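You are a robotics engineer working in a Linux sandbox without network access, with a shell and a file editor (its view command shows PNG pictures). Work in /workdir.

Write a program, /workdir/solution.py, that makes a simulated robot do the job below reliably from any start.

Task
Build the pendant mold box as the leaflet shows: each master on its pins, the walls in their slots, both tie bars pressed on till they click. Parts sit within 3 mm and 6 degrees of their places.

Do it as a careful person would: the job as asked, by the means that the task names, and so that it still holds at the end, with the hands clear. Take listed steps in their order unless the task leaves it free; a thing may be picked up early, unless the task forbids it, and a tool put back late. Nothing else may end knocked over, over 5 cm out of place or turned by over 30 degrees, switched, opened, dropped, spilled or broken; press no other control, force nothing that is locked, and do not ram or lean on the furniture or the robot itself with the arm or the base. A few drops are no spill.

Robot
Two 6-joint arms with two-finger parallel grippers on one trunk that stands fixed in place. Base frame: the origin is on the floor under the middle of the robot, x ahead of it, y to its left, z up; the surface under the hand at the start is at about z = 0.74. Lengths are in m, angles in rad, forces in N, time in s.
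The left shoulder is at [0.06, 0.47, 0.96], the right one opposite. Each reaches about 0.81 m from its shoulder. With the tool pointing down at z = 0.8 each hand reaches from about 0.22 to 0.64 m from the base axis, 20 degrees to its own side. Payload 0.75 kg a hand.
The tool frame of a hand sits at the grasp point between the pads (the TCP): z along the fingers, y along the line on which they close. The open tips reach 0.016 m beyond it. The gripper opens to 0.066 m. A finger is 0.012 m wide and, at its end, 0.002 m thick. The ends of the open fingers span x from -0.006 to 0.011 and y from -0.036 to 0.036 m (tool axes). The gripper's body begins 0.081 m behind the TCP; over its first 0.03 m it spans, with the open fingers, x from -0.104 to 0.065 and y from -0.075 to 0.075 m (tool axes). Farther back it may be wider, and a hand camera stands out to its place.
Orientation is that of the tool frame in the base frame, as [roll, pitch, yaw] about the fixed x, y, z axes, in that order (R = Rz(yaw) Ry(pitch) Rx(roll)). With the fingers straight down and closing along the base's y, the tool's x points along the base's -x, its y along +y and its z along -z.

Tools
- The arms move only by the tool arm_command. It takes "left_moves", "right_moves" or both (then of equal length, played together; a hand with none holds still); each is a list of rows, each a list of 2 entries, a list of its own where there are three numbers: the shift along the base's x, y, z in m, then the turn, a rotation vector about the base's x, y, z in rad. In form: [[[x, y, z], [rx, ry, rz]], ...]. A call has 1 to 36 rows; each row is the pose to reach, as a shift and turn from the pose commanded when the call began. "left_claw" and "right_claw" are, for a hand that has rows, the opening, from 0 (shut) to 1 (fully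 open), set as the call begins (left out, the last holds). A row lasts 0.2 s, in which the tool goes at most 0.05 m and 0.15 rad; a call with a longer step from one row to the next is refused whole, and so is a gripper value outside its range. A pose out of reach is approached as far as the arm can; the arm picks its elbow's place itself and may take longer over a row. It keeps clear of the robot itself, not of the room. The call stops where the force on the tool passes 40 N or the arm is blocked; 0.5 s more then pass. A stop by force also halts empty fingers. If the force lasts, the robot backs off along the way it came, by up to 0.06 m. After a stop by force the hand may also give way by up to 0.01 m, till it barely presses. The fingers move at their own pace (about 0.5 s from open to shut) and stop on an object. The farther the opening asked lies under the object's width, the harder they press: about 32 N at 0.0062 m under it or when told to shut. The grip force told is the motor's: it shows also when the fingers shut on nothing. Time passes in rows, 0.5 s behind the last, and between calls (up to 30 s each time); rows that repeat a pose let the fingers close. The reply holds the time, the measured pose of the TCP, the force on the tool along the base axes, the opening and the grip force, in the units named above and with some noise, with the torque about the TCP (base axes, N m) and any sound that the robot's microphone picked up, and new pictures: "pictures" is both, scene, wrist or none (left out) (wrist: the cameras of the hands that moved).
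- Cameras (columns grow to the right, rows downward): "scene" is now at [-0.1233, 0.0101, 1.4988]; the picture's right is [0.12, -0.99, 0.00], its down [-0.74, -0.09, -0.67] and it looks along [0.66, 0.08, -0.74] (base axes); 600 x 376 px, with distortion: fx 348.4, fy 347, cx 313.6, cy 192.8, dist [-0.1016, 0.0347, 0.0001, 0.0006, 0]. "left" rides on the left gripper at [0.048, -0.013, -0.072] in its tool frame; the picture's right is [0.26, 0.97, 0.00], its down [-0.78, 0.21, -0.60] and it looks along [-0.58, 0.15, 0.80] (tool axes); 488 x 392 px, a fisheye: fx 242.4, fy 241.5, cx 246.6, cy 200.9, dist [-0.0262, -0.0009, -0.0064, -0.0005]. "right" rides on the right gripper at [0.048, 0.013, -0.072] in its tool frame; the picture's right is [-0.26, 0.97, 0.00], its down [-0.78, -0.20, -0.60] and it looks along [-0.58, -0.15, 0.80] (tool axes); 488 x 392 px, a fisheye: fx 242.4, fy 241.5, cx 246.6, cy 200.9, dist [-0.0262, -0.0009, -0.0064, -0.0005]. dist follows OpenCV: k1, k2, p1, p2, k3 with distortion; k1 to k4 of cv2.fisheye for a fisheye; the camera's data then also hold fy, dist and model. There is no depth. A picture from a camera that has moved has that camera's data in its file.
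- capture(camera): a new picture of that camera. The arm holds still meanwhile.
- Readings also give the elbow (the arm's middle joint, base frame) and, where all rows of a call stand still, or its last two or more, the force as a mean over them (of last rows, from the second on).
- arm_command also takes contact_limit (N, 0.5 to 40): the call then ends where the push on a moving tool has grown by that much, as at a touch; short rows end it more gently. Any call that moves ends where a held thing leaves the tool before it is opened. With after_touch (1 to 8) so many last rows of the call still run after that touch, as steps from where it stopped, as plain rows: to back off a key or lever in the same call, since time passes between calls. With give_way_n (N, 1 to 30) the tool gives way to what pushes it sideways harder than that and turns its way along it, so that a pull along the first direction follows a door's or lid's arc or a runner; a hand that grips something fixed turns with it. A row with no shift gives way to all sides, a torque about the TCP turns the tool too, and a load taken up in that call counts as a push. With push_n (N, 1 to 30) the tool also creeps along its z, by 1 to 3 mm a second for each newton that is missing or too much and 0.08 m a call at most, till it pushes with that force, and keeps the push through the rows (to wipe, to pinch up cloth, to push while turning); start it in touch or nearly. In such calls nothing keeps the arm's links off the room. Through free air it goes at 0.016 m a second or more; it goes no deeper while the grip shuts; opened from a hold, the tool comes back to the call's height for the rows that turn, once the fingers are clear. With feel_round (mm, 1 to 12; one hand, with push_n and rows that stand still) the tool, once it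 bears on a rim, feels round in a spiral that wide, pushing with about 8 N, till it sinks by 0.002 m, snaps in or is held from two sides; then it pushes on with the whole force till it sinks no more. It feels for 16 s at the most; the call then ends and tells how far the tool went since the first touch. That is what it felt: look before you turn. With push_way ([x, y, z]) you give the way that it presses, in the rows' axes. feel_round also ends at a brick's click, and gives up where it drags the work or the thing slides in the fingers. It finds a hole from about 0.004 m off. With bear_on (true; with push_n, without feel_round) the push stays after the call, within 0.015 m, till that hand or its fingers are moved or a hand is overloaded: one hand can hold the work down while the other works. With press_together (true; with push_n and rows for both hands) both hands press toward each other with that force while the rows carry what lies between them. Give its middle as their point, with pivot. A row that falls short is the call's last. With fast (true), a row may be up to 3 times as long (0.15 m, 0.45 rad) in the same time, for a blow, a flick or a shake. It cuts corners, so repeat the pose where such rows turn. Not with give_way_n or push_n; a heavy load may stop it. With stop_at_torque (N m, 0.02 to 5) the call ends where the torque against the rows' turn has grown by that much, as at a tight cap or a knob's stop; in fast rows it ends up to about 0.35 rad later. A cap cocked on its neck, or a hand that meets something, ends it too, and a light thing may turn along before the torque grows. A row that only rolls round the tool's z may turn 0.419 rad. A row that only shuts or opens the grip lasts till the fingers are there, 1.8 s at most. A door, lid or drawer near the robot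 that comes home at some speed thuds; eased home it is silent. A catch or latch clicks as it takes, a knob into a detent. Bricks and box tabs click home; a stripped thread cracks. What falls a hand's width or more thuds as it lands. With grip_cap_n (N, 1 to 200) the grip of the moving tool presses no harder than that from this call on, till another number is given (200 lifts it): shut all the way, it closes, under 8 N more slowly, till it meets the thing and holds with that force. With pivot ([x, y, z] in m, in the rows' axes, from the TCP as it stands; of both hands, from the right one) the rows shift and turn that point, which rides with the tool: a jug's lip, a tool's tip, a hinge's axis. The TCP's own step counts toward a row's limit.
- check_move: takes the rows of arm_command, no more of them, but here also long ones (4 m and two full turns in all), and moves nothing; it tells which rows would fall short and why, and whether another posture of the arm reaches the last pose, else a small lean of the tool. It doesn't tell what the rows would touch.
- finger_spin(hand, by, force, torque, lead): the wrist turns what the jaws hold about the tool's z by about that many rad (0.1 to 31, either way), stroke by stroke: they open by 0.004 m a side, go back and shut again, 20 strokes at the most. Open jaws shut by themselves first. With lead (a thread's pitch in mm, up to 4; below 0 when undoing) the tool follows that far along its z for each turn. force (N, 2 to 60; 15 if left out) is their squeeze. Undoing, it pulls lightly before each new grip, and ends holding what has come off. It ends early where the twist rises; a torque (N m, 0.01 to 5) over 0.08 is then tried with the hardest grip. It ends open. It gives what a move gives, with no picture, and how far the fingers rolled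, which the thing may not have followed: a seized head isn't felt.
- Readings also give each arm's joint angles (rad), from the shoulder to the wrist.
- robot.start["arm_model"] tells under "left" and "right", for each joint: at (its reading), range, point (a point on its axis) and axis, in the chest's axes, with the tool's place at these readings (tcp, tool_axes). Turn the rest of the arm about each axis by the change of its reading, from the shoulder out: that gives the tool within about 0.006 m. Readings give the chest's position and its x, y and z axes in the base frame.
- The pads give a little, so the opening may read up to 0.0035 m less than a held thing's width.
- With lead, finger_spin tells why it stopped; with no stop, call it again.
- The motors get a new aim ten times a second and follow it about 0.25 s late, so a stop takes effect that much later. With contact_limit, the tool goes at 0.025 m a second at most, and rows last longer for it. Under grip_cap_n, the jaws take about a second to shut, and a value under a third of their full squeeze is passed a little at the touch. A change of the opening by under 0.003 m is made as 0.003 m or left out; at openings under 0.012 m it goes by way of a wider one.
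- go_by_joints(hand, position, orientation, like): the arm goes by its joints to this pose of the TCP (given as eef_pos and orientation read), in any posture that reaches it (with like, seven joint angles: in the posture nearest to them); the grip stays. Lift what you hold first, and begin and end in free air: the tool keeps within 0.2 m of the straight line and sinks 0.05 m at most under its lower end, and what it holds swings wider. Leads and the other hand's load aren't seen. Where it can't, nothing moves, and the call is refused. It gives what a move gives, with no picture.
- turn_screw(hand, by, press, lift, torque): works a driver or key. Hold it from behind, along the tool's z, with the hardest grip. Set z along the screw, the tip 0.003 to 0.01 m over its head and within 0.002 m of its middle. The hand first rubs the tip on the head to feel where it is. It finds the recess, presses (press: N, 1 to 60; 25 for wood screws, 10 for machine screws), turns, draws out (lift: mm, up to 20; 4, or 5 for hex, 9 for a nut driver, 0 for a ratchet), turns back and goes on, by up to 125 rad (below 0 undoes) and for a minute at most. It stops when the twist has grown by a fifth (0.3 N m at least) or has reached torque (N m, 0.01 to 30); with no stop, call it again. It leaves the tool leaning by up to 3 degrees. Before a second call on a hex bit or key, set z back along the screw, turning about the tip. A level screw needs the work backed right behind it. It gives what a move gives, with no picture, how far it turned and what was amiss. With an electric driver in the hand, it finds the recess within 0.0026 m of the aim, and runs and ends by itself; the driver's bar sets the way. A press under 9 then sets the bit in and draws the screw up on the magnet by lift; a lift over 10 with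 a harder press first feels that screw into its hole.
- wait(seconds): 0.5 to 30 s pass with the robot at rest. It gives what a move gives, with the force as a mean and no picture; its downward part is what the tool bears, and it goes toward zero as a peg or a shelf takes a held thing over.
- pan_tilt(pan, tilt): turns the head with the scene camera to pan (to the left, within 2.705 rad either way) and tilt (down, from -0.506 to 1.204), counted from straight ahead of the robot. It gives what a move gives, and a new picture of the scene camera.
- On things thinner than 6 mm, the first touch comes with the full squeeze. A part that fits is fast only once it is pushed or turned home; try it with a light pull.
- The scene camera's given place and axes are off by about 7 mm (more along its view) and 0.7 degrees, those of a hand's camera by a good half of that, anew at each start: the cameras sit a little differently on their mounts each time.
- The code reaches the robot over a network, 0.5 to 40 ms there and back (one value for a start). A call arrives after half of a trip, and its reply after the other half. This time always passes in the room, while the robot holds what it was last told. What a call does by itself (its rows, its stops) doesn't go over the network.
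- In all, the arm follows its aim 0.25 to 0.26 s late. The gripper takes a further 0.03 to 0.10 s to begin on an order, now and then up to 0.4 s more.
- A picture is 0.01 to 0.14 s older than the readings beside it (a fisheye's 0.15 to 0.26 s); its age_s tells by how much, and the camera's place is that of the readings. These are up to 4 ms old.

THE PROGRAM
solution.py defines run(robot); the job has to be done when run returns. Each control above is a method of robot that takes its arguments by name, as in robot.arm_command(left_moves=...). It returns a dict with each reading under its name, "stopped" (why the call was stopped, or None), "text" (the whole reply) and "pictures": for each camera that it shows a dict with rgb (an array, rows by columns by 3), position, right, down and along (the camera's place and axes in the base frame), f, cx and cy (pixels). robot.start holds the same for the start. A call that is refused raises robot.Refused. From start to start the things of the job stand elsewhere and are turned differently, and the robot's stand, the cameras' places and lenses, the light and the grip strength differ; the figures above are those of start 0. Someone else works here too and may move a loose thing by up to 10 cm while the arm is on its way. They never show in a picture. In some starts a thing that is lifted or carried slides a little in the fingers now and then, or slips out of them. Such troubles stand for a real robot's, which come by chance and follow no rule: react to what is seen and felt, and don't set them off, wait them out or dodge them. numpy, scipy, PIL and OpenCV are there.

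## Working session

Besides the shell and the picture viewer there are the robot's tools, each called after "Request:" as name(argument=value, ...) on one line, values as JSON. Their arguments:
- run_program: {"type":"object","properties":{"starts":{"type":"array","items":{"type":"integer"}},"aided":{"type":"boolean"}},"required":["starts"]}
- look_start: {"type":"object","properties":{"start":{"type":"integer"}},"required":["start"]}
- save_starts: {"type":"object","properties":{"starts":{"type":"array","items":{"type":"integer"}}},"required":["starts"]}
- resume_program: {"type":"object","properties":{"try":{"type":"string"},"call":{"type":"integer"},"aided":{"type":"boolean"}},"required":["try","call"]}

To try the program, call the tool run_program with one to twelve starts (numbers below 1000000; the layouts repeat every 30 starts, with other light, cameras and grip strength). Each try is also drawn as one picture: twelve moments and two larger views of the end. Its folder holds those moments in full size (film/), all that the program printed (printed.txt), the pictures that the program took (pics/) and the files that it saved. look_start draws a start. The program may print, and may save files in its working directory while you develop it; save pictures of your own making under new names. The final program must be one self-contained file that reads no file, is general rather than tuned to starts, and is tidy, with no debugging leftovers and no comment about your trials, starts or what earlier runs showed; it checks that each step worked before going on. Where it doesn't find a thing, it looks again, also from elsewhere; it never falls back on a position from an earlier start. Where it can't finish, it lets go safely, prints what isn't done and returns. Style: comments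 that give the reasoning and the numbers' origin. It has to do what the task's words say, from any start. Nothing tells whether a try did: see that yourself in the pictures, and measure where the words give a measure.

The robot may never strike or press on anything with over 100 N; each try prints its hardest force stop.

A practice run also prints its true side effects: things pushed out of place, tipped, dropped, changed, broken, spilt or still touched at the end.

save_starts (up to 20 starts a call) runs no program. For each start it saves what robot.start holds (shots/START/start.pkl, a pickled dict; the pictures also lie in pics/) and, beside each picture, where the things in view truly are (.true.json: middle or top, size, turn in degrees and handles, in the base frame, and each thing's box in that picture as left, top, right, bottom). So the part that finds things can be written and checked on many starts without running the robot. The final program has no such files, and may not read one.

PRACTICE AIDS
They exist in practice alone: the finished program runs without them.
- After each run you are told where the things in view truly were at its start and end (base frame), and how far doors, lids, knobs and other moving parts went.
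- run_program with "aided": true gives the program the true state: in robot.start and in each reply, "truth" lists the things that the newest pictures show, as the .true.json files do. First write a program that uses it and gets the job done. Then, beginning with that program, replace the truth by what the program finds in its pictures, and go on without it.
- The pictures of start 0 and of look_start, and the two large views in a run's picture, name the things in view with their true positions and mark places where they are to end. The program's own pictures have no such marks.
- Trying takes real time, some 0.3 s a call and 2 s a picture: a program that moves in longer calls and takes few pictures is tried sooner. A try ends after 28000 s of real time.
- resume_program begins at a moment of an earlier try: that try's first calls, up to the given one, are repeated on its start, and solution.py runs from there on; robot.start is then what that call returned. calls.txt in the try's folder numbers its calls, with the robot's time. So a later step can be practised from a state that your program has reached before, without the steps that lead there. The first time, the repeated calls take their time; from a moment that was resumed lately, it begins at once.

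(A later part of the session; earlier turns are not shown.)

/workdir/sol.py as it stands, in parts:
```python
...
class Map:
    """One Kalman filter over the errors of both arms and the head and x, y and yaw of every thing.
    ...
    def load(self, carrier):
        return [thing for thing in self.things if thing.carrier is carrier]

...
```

```bash
cd /workdir && python - <<'E'
import pickle,numpy as np
s=pickle.load(open('shots/0/start.pkl','rb'))
for j in s['arm_model']['left']['joints'] if 'joints' in s['arm_model']['left'] else []: print(j)
print(s['left_joint angles'])
from sol import *
a=Map(type('R',(),{'start':s})()).left;print(a.q)
E
cat dev/kin.py | head -40
```

```text
[0.881, 0.159, 0.0, 1.449, 0.002, 1.559, 0.878]
[-8.81334107e-01  1.55536755e-01  1.45035959e+00 -8.06999323e-04
  1.55663584e+00 -8.77612425e-01]
import numpy as np
from scipy.spatial.transform import Rotation as Rot
def rx(a): c,s=np.cos(a),np.sin(a); return np.array([[1,0,0],[0,c,-s],[0,s,c]])
def ry(a): c,s=np.cos(a),np.sin(a); return np.array([[c,0,s],[0,1,0],[-s,0,c]])
def rz(a): c,s=np.cos(a),np.sin(a); return np.array([[c,-s,0],[s,c,0],[0,0,1]])
def fk_model(m,q7):
    R=np.eye(3);t=np.zeros(3)
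    for j in range(7):
        a=np.array(m['axis'][j])
        if not a.any(): continue
        a=a/np.linalg.norm(a);p=np.array(m['point'][j])
        Rj=Rot.from_rotvec(a*(q7[j]-m['at'][j])).as_matrix()
        t=t+R@(p-Rj@p);R=R@Rj
    return R@np.array(m['tcp'])+t+[0,0,0.96],R@np.array(m['tool_axes']).T
SG={'left':-1,'right':1}
def fk(h,q):
    s=SG[h]
    R=rz(s*q[0])@ry(q[1]); p=np.array([0.06,-s*0.47,0.96])+R@[0.06,0,0.3]
    R=R@ry(q[2]); p=p+R@[0,0,0.3]
    R=R@rz(s*q[3])@ry(q[4])@rz(s*q[5])
    return p+R@[0,0,0.2],R
UP=np.hypot(.3,.06); OFF=np.arctan2(.06,.3)
def ik(h,p,R,near=None):
    s=SG[h]
    w=np.array(p)-R[:,2]*0.2-[0.06,-s*0.47,0.96]
    d=np.linalg.norm(w)
    c=(d*d-UP*UP-.09)/(2*UP*.3)
    if abs(c)>1: return None
    e=np.arccos(c)
    a=np.arctan2(w[1],w[0])
    q1=np.arctan2(np.hypot(w[0],w[1]),w[2])-np.arctan2(.3*np.sin(e),UP+.3*np.cos(e))-OFF
    q2=e+OFF
    W=(rz(a)@ry(q1+q2)).T@R
    q4=np.arccos(np.clip(W[2,2],-1,1))
    q3=np.arctan2(W[1,2],W[0,2]); q5=np.arctan2(W[2,1],-W[2,0])
    return np.array([s*a,q1,q2,s*q3,q4,s*q5])
def down(yaw):
    return Rot.from_euler('xyz',[np.pi,0,np.pi+yaw]).as_matrix()
```

```bash
cd /workdir && ls -la . src dev && cat build.sh && wc -l src/*.py
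```

```text
.:
total 176
drwxr-xr-x  9 agent agent  4096 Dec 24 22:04 .
drwxr-xr-x 22 root  root   4096 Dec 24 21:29 ..
-rwxr-xr-x  1 agent agent    81 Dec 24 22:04 build.sh
drwxr-xr-x  2 agent agent  4096 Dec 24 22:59 dev
-rw-r--r--  1 agent agent   556 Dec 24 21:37 lay.py
drwxr-xr-x  2 agent agent  4096 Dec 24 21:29 pics
drwxr-xr-x 21 agent agent  4096 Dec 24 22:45 runs
drwxr-xr-x 32 agent agent  4096 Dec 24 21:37 shots
-rw-r--r--  1 agent agent 61817 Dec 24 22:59 sol.py
-rw-r--r--  1 agent agent 61817 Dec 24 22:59 solution.py
drwxr-xr-x  2 agent agent  4096 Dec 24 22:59 src
drwxr-xr-x  3 agent agent  4096 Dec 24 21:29 start0
drwxr-xr-x  2 agent agent  4096 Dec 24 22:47 v

dev:
total 156
drwxr-xr-x 2 agent agent  4096 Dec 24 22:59 .
drwxr-xr-x 9 agent agent  4096 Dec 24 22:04 ..
-rw-r--r-- 1 agent agent  1242 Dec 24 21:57 a3.py
-rw-r--r-- 1 agent agent   592 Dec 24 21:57 a4.py
-rw-r--r-- 1 agent agent   862 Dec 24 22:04 a5.py
-rw-r--r-- 1 agent agent 13748 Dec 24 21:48 acq.pkl
-rw-r--r-- 1 agent agent  5160 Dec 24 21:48 acq.py
-rw-r--r-- 1 agent agent  1145 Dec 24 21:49 acq2.py
-rw-r--r-- 1 agent agent  1383 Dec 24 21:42 base_explore.py
-rw-r--r-- 1 agent agent  1592 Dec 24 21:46 cam.py
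-rw-r--r-- 1 agent agent  1475 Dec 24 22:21 collect.py
-rw-r--r-- 1 agent agent  3193 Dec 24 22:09 fing.pkl
-rw-r--r-- 1 agent agent  2142 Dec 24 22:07 fing0.py
-rw-r--r-- 1 agent agent  4268 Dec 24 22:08 fing1.py
-rw-r--r-- 1 agent agent  1516 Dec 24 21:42 kin.py
-rw-r--r-- 1 agent agent   232 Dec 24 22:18 lays.py
-rw-r--r-- 1 agent agent   824 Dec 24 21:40 mont.py
-rw-r--r-- 1 agent agent  1778 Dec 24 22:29 motion.py
-rw-r--r-- 1 agent agent  1173 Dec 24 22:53 ov.py
-rw-r--r-- 1 agent agent   747 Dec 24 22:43 survey.py
-rw-r--r-- 1 agent agent   438 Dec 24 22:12 t1.py
-rw-r--r-- 1 agent agent  1670 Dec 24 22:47 t10.py
-rw-r--r-- 1 agent agent   739 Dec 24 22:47 t11.py
-rw-r--r-- 1 agent agent  1706 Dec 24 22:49 t12.py
-rw-r--r-- 1 agent agent   523 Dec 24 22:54 t13.py
-rw-r--r-- 1 agent agent  2380 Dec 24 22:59 t14.py
-rw-r--r-- 1 agent agent  3499 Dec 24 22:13 t2.py
-rw-r--r-- 1 agent agent  2120 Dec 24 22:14 t3.py
-rw-r--r-- 1 agent agent  1391 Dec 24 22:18 t4.py
-rw-r--r-- 1 agent agent  1233 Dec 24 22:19 t5.py
-rw-r--r-- 1 agent agent   721 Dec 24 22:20 t6.py
-rw-r--r-- 1 agent agent  1260 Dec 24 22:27 t7.py
-rw-r--r-- 1 agent agent   518 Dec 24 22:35 t8.py
-rw-r--r-- 1 agent agent  1442 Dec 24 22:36 t9.py

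src:
total 84
drwxr-xr-x 2 agent agent  4096 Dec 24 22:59 .
drwxr-xr-x 9 agent agent  4096 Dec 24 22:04 ..
-rw-r--r-- 1 agent agent  2911 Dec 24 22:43 0_head.py
-rw-r--r-- 1 agent agent  5238 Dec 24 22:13 1_models.py
-rw-r--r-- 1 agent agent  7886 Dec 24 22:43 1b_parts.py
-rw-r--r-- 1 agent agent 13131 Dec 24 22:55 2_vision.py
-rw-r--r-- 1 agent agent  8993 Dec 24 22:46 3_arm.py
-rw-r--r-- 1 agent agent 10155 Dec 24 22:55 4_map.py
-rw-r--r-- 1 agent agent 13503 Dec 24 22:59 5_plan.py
#!/bin/sh
cd /workdir; cat src/[0-9]*.py > sol.py; cat sol.py "$@" > solution.py
  118 src/0_head.py
  124 src/1_models.py
  144 src/1b_parts.py
  250 src/2_vision.py
  173 src/3_arm.py
  194 src/4_map.py
  230 src/5_plan.py
 1233 total
```

```bash
cd /workdir && cat src/0_head.py src/1_models.py src/1b_parts.py
```

```text
"""Builds the pendant mold box: four masters, two long walls, two short walls, two tie bars.

The arms' readings are off by millimetres and degrees while the fits leave half a
millimetre, so every part is set by sight: a hand camera sees the held part and the
base in one picture, edge models give both poses, and the arm closes the difference.
Lengths are in metres, angles in radians; a pose is a 4 x 4 matrix.
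"""
import itertools

import cv2
import numpy as np
from scipy import fft
from scipy.ndimage import gaussian_filter1d
from scipy.spatial import ConvexHull
from scipy.spatial.transform import Rotation

MM = 1e-3
DEG = np.pi / 180
TABLE = 0.74
HANDS = ("left", "right")


class Trouble(Exception):
    """A step did not work out; the caller looks again and retries."""


# ---------------------------------------------------------------- poses

def pose(rot=None, pos=(0, 0, 0)):
    T = np.eye(4)
    if rot is not None:
        T[:3, :3] = rot
    T[:3, 3] = pos
    return T


def shift(x=0.0, y=0.0, z=0.0):
    return pose(pos=(x, y, z))


def turn(axis, angle):
    """Rotation about the x, y or z axis (0, 1, 2)."""
    T = np.eye(4)
    i, j = (axis + 1) % 3, (axis + 2) % 3
    T[i, i] = T[j, j] = np.cos(angle)
    T[j, i] = np.sin(angle)
    T[i, j] = -T[j, i]
    return T


def flat(x, y, z, yaw):
    return shift(x, y, z) @ turn(2, yaw)


def inv(T):
    return pose(T[:3, :3].T, -T[:3, :3].T @ T[:3, 3])


def apply(T, points):
    return np.asarray(points) @ T[:3, :3].T + T[:3, 3]


def from_vector(v):
    return pose(Rotation.from_rotvec(v[3:]).as_matrix(), v[:3])


def to_vector(T):
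    return np.r_[T[:3, 3], Rotation.from_matrix(T[:3, :3]).as_rotvec()]


def change(A, B):
    """Shift and turn from pose A to pose B, along the outer frame's axes."""
    return np.r_[B[:3, 3] - A[:3, 3], to_vector(B @ inv(A))[3:]]


def nudged(T, v):
    return pose(from_vector(v)[:3, :3] @ T[:3, :3], T[:3, 3] + v[:3])


def yaw_of(T):
    return np.arctan2(T[1, 0], T[0, 0])


def wrap(angle):
    return (angle + np.pi) % (2 * np.pi) - np.pi


def norm(v):
    return np.linalg.norm(v, axis=-1)


def unit(v):
    return v / (norm(v)[..., None] + 1e-12)


def spread(mm, deg):
    """Information matrix of a pose known to so many mm and degrees along each axis."""
    sigma = np.r_[np.broadcast_to(mm, 3) * MM, np.broadcast_to(deg, 3) * DEG]
    return np.diag(sigma ** -2.0)


def grid(*axes):
    return np.stack(np.meshgrid(*axes, indexing="ij"), -1).reshape(-1, len(axes))


def span(half, step):
    n = int(round(half / step))
    return np.arange(-n, n + 1) * step


DOWN = turn(1, np.pi)  # fingers straight down, closing along y


def hand_pose(x, y, z, heading, pitch=0.0, roll=0.0):
    """Fingers down; the hand camera looks toward the heading, and a negative pitch swings the fingers that way."""
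    return flat(x, y, z, heading) @ DOWN @ turn(1, pitch) @ turn(0, roll)


# ---------------------------------------------------------------- shapes

UP = np.array([0.0, 0.0, 1.0])
ANY, DARK, LINE = 0, 1, 2  # kinds of edge: any change of colour, darker inside, a bright drawn line


class Edges:
    """Points on a model's edges, each with its direction, outward direction, kind and weight.

    A point shows only from the side that its face looks to.
    """

    def __init__(self, point, along, out, face=UP, kind=ANY, weight=1.0):
        self.point = np.asarray(point, float)
        self.along, self.out, self.face = (np.broadcast_to(v, self.point.shape) for v in (along, out, face))
        self.kind, self.weight = (np.broadcast_to(v, len(self.point)) for v in (kind, weight))

    def fields(self):
        return self.point, self.along, self.out, self.face, self.kind, self.weight

    def __len__(self):
        return len(self.point)

    def __getitem__(self, which):
        return Edges(*(v[which] for v in self.fields()))

    def moved(self, T):
        turned = (v @ T[:3, :3].T for v in (self.along, self.out, self.face))
        return Edges(apply(T, self.point), *turned, self.kind, self.weight)


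def join(edges):
    return Edges(*(np.concatenate(v) for v in zip(*(e.fields() for e in edges))))


def segment(a, b, out, face=UP, kind=ANY, weight=1.0, step=1.5 * MM, skip=1.0 * MM):
    """A straight edge, without its very ends."""
    a, b = np.asarray(a, float), np.asarray(b, float)
    length = norm(b - a)
    t = np.linspace(skip, length - skip, max(2, int(length / step)))
    return Edges(a + t[:, None] * unit(b - a), unit(b - a), out, face, kind, weight)


def contour(outline, z, kind=ANY, weight=1.0, step=1.2 * MM, foot=False):
    """A closed level curve (counter-clockwise), without its corners; a foot shows only from outside."""
    ring = np.vstack([outline, outline[:1]])
    arc = np.r_[0, np.cumsum(norm(np.diff(ring, axis=0)))]
    t = np.linspace(0, arc[-1], max(12, int(arc[-1] / step)), endpoint=False)

    def at(s):
        return np.stack([np.interp(s % arc[-1], arc, ring[:, k]) for k in (0, 1)] + [np.full(len(s), z)], 1)

    ahead, behind = unit(at(t + 0.7 * MM) - at(t)), unit(at(t) - at(t - 0.7 * MM))
    along = unit(ahead + behind)
    out = np.cross(along, UP)
    return Edges(at(t), along, out, out if foot else UP, kind, weight)[(ahead * behind).sum(1) > 0.85]


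def circle(x, y, radius, n=48):
    t = np.linspace(0, 2 * np.pi, n, endpoint=False)
    return np.c_[x + radius * np.cos(t), y + radius * np.sin(t)]


def rectangle(half_x, half_y):
    return np.array([[-1, -1], [1, -1], [1, 1], [-1, 1]]) * [half_x, half_y]


def grown(outline, by, pixel=0.05 * MM):
    """The outline moved outward by so much."""
    half = int((np.abs(outline).max() + 3 * MM) / pixel)
    image = np.ones((2 * half, 2 * half), np.uint8)
    cv2.fillPoly(image, [np.round((outline / pixel + half) * 16).astype(np.int32)], 0, shift=4)
    near = cv2.distanceTransform(image, cv2.DIST_L2, cv2.DIST_MASK_PRECISE) <= by / pixel
    ring = cv2.findContours(near.astype(np.uint8), cv2.RETR_EXTERNAL, cv2.CHAIN_APPROX_NONE)[0][0][::-1, 0]
    return (gaussian_filter1d(ring.astype(float), 4, axis=0, mode="wrap")[::4] - half) * pixel


class Solid:
    """The convex hull of some points."""

    def __init__(self, points):
        self.points = np.asarray(points, float)
        self.planes = np.unique(ConvexHull(self.points).equations.round(6), axis=0)

    def distance(self, X):
        """Signed distance of points from the surface (too small off the corners)."""
        return (X @ self.planes[:, :3].T + self.planes[:, 3]).max(-1)

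    def hides(self, eye, X, margin):
        """Which of the points lie behind the solid, grown by margin."""
        outside = self.planes[:, :3] @ eye + self.planes[:, 3] - margin
        closing = (eye - X) @ self.planes[:, :3].T
        t = outside / np.where(np.abs(closing) < 1e-9, 1e-9, closing)
        enter, leave = np.where(closing >= 0, t, 0).max(1), np.where(closing < 0, t, 1).min(1)
        return enter < np.minimum(leave, 1)


def prism(outline, bottom, top):
    outline = cv2.approxPolyDP(cv2.convexHull(np.float32(outline)), 0.3 * MM, True)[:, 0]
    return Solid(np.vstack([np.c_[outline, np.full(len(outline), z)] for z in (bottom, top)]))


def heart_outline():
    """The usual heart curve, 38 mm wide, tip toward -y."""
    t = np.linspace(2 * np.pi, 0, 120, endpoint=False)
    y = 13 * np.cos(t) - 5 * np.cos(2 * t) - 2 * np.cos(3 * t) - np.cos(4 * t)
    return np.c_[16 * np.sin(t) ** 3, y - (y.max() + y.min()) / 2] * 38 / 32 * MM


def flower_outline(hub=10.0, petal=7.9):
    """Six round petals, two of them on the x axis."""
    t = np.linspace(0, 2 * np.pi, 120, endpoint=False)
    a = (t + np.pi / 6) % (np.pi / 3) - np.pi / 6
    r = hub * np.cos(a) + np.sqrt(petal ** 2 - (hub * np.sin(a)) ** 2)
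    return np.c_[r * np.cos(t), r * np.sin(t)] * MM


def teardrop_outline(radius=14.5, length=40.0):
    """A circle and its tangents to the tip, which points toward +y."""
    a = np.arccos(radius / (length - radius))
    t = np.linspace(np.pi / 2 + a, 2.5 * np.pi - a, 60)
    return np.vstack([np.c_[radius * np.cos(t), radius * np.sin(t) + radius - length / 2], [0, length / 2]]) * MM


# ---------------------------------------------------------------- the things of the job
# Outer sizes are the parts' own; the finer measures come from close pictures. Each model has its
# origin under its middle; the base has it on top of its plate.

PLATE = 16 * MM
POST_TOP, PEG_TOP, PIN_TOP = 44.3 * MM, 56 * MM, 7 * MM
CORNERS = ((1, 1), (-1, 1), (-1, -1), (1, -1))


class Model:
    """What a kind of thing looks like: edges to fit, convex solids, hue (degrees) and like-looking turns.

    Its origin rests at the height `rest`; the finder goes by its edges that lie `level` above that.
    """

    def __init__(self, name, outline, height, edges, hue=None, turns=1, rest=TABLE, level=None, solids=None):
        self.name, self.outline, self.height, self.edges, self.hue = name, outline, height, edges, hue
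        self.turns = np.arange(turns) * 2 * np.pi / turns
        self.rest, self.level = rest, height if level is None else level
        self.solids = solids or [prism(outline, 0, height)]
        self.radius = norm(outline).max()


def pierced(name, outline, height, holes, bore, hue, turns):
    """A flat part with two holes, which are its clearest marks."""
    edges = [contour(outline, height), contour(outline, 0, weight=0.3, foot=True)]
    edges += [contour(circle(x * MM, y * MM, bore / 2), height, DARK, 1.5, 0.8 * MM) for x, y in holes]
    model = Model(name, outline, height, join(edges), hue, turns)
    model.holes = np.array(holes) * MM
    return model


def uprights(half_x, half_y, bottom, top, weight):
    """The four upright edges of a box; each shows if one of its faces does."""
    return join([segment((sx * half_x, sy * half_y, bottom), (sx * half_x, sy * half_y, top), unit(np.array(
        [sx, sy, 0.0])), face, weight=weight, step=3 * MM) for sx, sy in CORNERS for face in ((sx, 0, 0), (0, sy, 0))])


def wall(name, length):
    """Its short ends have more points for their length: they alone tell where it is lengthwise."""
    x, y, height = length / 2, 2.5 * MM, 45 * MM
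    edges = [uprights(x, y, 0, height, 1.0)]
    for s in (1, -1):
        edges += [segment((-x, s * y, height), (x, s * y, height), (0, s, 0), step=3 * MM),
                  segment((-x, s * y, 0), (x, s * y, 0), (0, s, 0), (0, s, 0), weight=0.5, step=4 * MM),
                  segment((s * x, -y, height), (s * x, y, height), (s, 0, 0), weight=1.5, step=0.6 * MM)]
    return Model(name, rectangle(x, y), height, join(edges), 203, 2)


def leaflet_model(half=0.21, back=0.145, height=0.265, depth=0.193):
    """A board that leans back on a prop; its origin is the middle of its foot."""
    corners = np.array([(-half, 0, 0), (half, 0, 0), (half, back, height), (-half, back, height)])
    face = unit(np.array([0, -height, back]))
    edges = [segment(a, b, np.cross(unit(b - a), face), face, step=8 * MM)
             for a, b in zip(corners, np.roll(corners, -1, 0))]
    wedge = Solid(np.vstack([corners, corners[:2] + (0, depth, 0)]))
    return Model("leaflet", rectangle(half, depth / 2) + (0, depth / 2), height, join(edges), level=0, solids=[wedge])


HEART = pierced("heart master", heart_outline(), 11 * MM, [(-8, 7.1), (8, 7.1)], 4 * MM, 350, 1)
FLOWER = pierced("flower master", flower_outline(), 11 * MM, [(-11, 0), (11, 0)], 4 * MM, 50, 2)
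TEARDROP = pierced("teardrop master", teardrop_outline(), 11 * MM, [(0, 8.1), (0, -11)], 4 * MM, 278, 1)
DISC = pierced("disc master", circle(0, 0, 17 * MM), 11 * MM, [(0, -7), (0, 7)], 4 * MM, 143, 2)
BAR = pierced("tie bar", rectangle(68 * MM, 11 * MM), 14 * MM, [(-58, 0), (58, 0)], 8 * MM, 30, 2)
LONG_WALL, SHORT_WALL = wall("long wall", 142 * MM), wall("short wall", 102 * MM)
MASTERS, WALLS = (FLOWER, HEART, DISC, TEARDROP), (LONG_WALL, SHORT_WALL)
LEAFLET = leaflet_model()
# Wood on wood shows badly, so the rack is seen by the walls that stand in it.
RACK = Model("rack", rectangle(40 * MM, 95 * MM), 19 * MM, HEART.edges[:0], level=53 * MM)
RACK_SEATS = [(model, shift(0, y * MM, 8 * MM)) for model, y in zip(WALLS * 2, (-75, -25, 25, 75))]
# The robot's own platform overhangs the table's near edge.
PLATFORM = (prism(rectangle(0.3, 0.6), TABLE, 0.833), shift(x=0.175 - 0.3))

# The places on the base, in the leaflet's order.
PLACES = [(model, flat(x * MM, y * MM, z * MM, yaw * DEG)) for model, x, y, z, yaw in (
    (FLOWER, 33, 24, 0, 0), (HEART, -33, 23, 0, 0), (DISC, 33, -24, 0, 0), (TEARDROP, -33, -23, 0, 0),
    (LONG_WALL, 0, 55, 0, 0), (LONG_WALL, 0, -55, 0, 0), (SHORT_WALL, 75, 0, 0, 90), (SHORT_WALL, -75, 0, 0, 90),
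    (BAR, 78, 0, 45, 90), (BAR, -78, 0, 45, 90))]
POSTS = [shift(sx * 75 * MM, sy * 55 * MM) for sx, sy in CORNERS]


def base_model():
    """A dark plate with the masters' outlines drawn on it, and four slotted posts with a peg each."""
    edges = [contour(grown(model.outline, 1.3 * MM), 0, LINE).moved(place) for model, place in PLACES[:4]]
    edges.append(contour(rectangle(94.3 * MM, 74.3 * MM), 0, step=2.5 * MM))
    a, b = 9.45 * MM, 3.2 * MM  # a post's top and its slots, as the bevels make them look
    top = np.array([(a, a), (-a, a), (-a, b), (-b, b), (-b, -b), (-a, -b), (-a, -a), (-b, -a), (-b, -b), (b, -b),
                    (b, -a), (a, -a)])
    solids = [prism(rectangle(95 * MM, 75 * MM), -PLATE, 0)]
    for post, (sx, sy) in zip(POSTS, CORNERS):
        edges.append(contour((top * (sx, sy))[::sx * sy], POST_TOP, weight=0.5).moved(post))
        edges.append(uprights(10 * MM, 10 * MM, 3 * MM, POST_TOP, 0.25).moved(post))
        solids.append(prism(rectangle(10 * MM, 10 * MM) + post[:2, 3], 0, POST_TOP))
        solids.append(prism(circle(sx * 78 * MM, sy * 58 * MM, 4 * MM, 8), POST_TOP, PEG_TOP))
    return Model("base", rectangle(95 * MM, 75 * MM), PEG_TOP, join(edges), rest=TABLE + PLATE, level=0,
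                 solids=solids)


BASE = base_model()


# ---------------------------------------------------------------- the hand

TIP = 16 * MM  # the fingertips lie so far beyond the TCP
PAD_X = 2 * MM  # the middle of the tips along the tool's x


def nominal_mount(hand):
    """The hand camera in the tool frame, as the data sheet has it."""
    s = 1 if hand == "left" else -1
    along, right = unit(np.array([-0.5763, s * 0.153, 0.8028])), np.array([s * 0.2568, 0.9664, 0])
    down = unit(np.cross(along, right))
    return pose(np.c_[np.cross(down, along), down, along], [0.048, -s * 0.013, -0.0723])


def finger_edges(gap):
    """Outline edges of the open fingers (mm, y outward from the tip), measured by stereo over their travel."""
    t = np.linspace(50, -50, 14) * DEG
    arc = np.c_[15.7 + 10.1 * np.cos(t), np.full(14, 26.5), -49.5 + 10.1 * np.sin(t)] * MM
    one = join([Edges(arc, np.c_[-np.sin(t), 0 * t, np.cos(t)], (0, 1, 0), kind=DARK)] + [
        segment(np.array(a) * MM, np.array(b) * MM, out, kind=DARK, step=2 * MM, skip=2 * MM) for a, b, out in (
            ((7, 0, 16.1), (-2.8, 0, 16.1), (0, -1, 0)), ((-4.5, 0.45, 11.3), (-24.7, 6.05, -44.6), (0, -1, 0)),
            ((7.5, 3.3, 13.5), (15.7, 20.8, -27.2), (1, 0, 0)))]).moved(shift(y=gap / 2))
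    return join([one, one.moved(MIRROR)])


def finger_solids():
    """Convex pieces of the finger on the +y side, when shut: blade, bump and carrier."""
    blade = [(7, 0, 16), (-3, 0, 16), (7, 2.3, 16), (-3, 2.3, 16), (18, 5, -38), (18, 25.4, -38),
             (-29, 7, -57), (-20, 26.5, -57), (18, 7, -57), (18, 26.5, -57)]
    bump = [(x, y, z) for x, z in circle(15.7, -49.5, 10.1, 12) for y in (5.5, 26.5)]
    carrier = [(x, y, z) for x in (-34, 18) for y in (6, 30) for z in (-57, -72)]
    return [Solid(np.array(points) * MM) for points in (blade, bump, carrier)]


FINGER = finger_solids()
MIRROR = np.diag([1.0, -1, 1, 1])


def fingers(T, gap):
    """Both fingers of a tool at T, as (solid, pose) pairs."""
    return [(solid, T @ side @ shift(y=gap / 2)) for side in (np.eye(4), MIRROR) for solid in FINGER]
```

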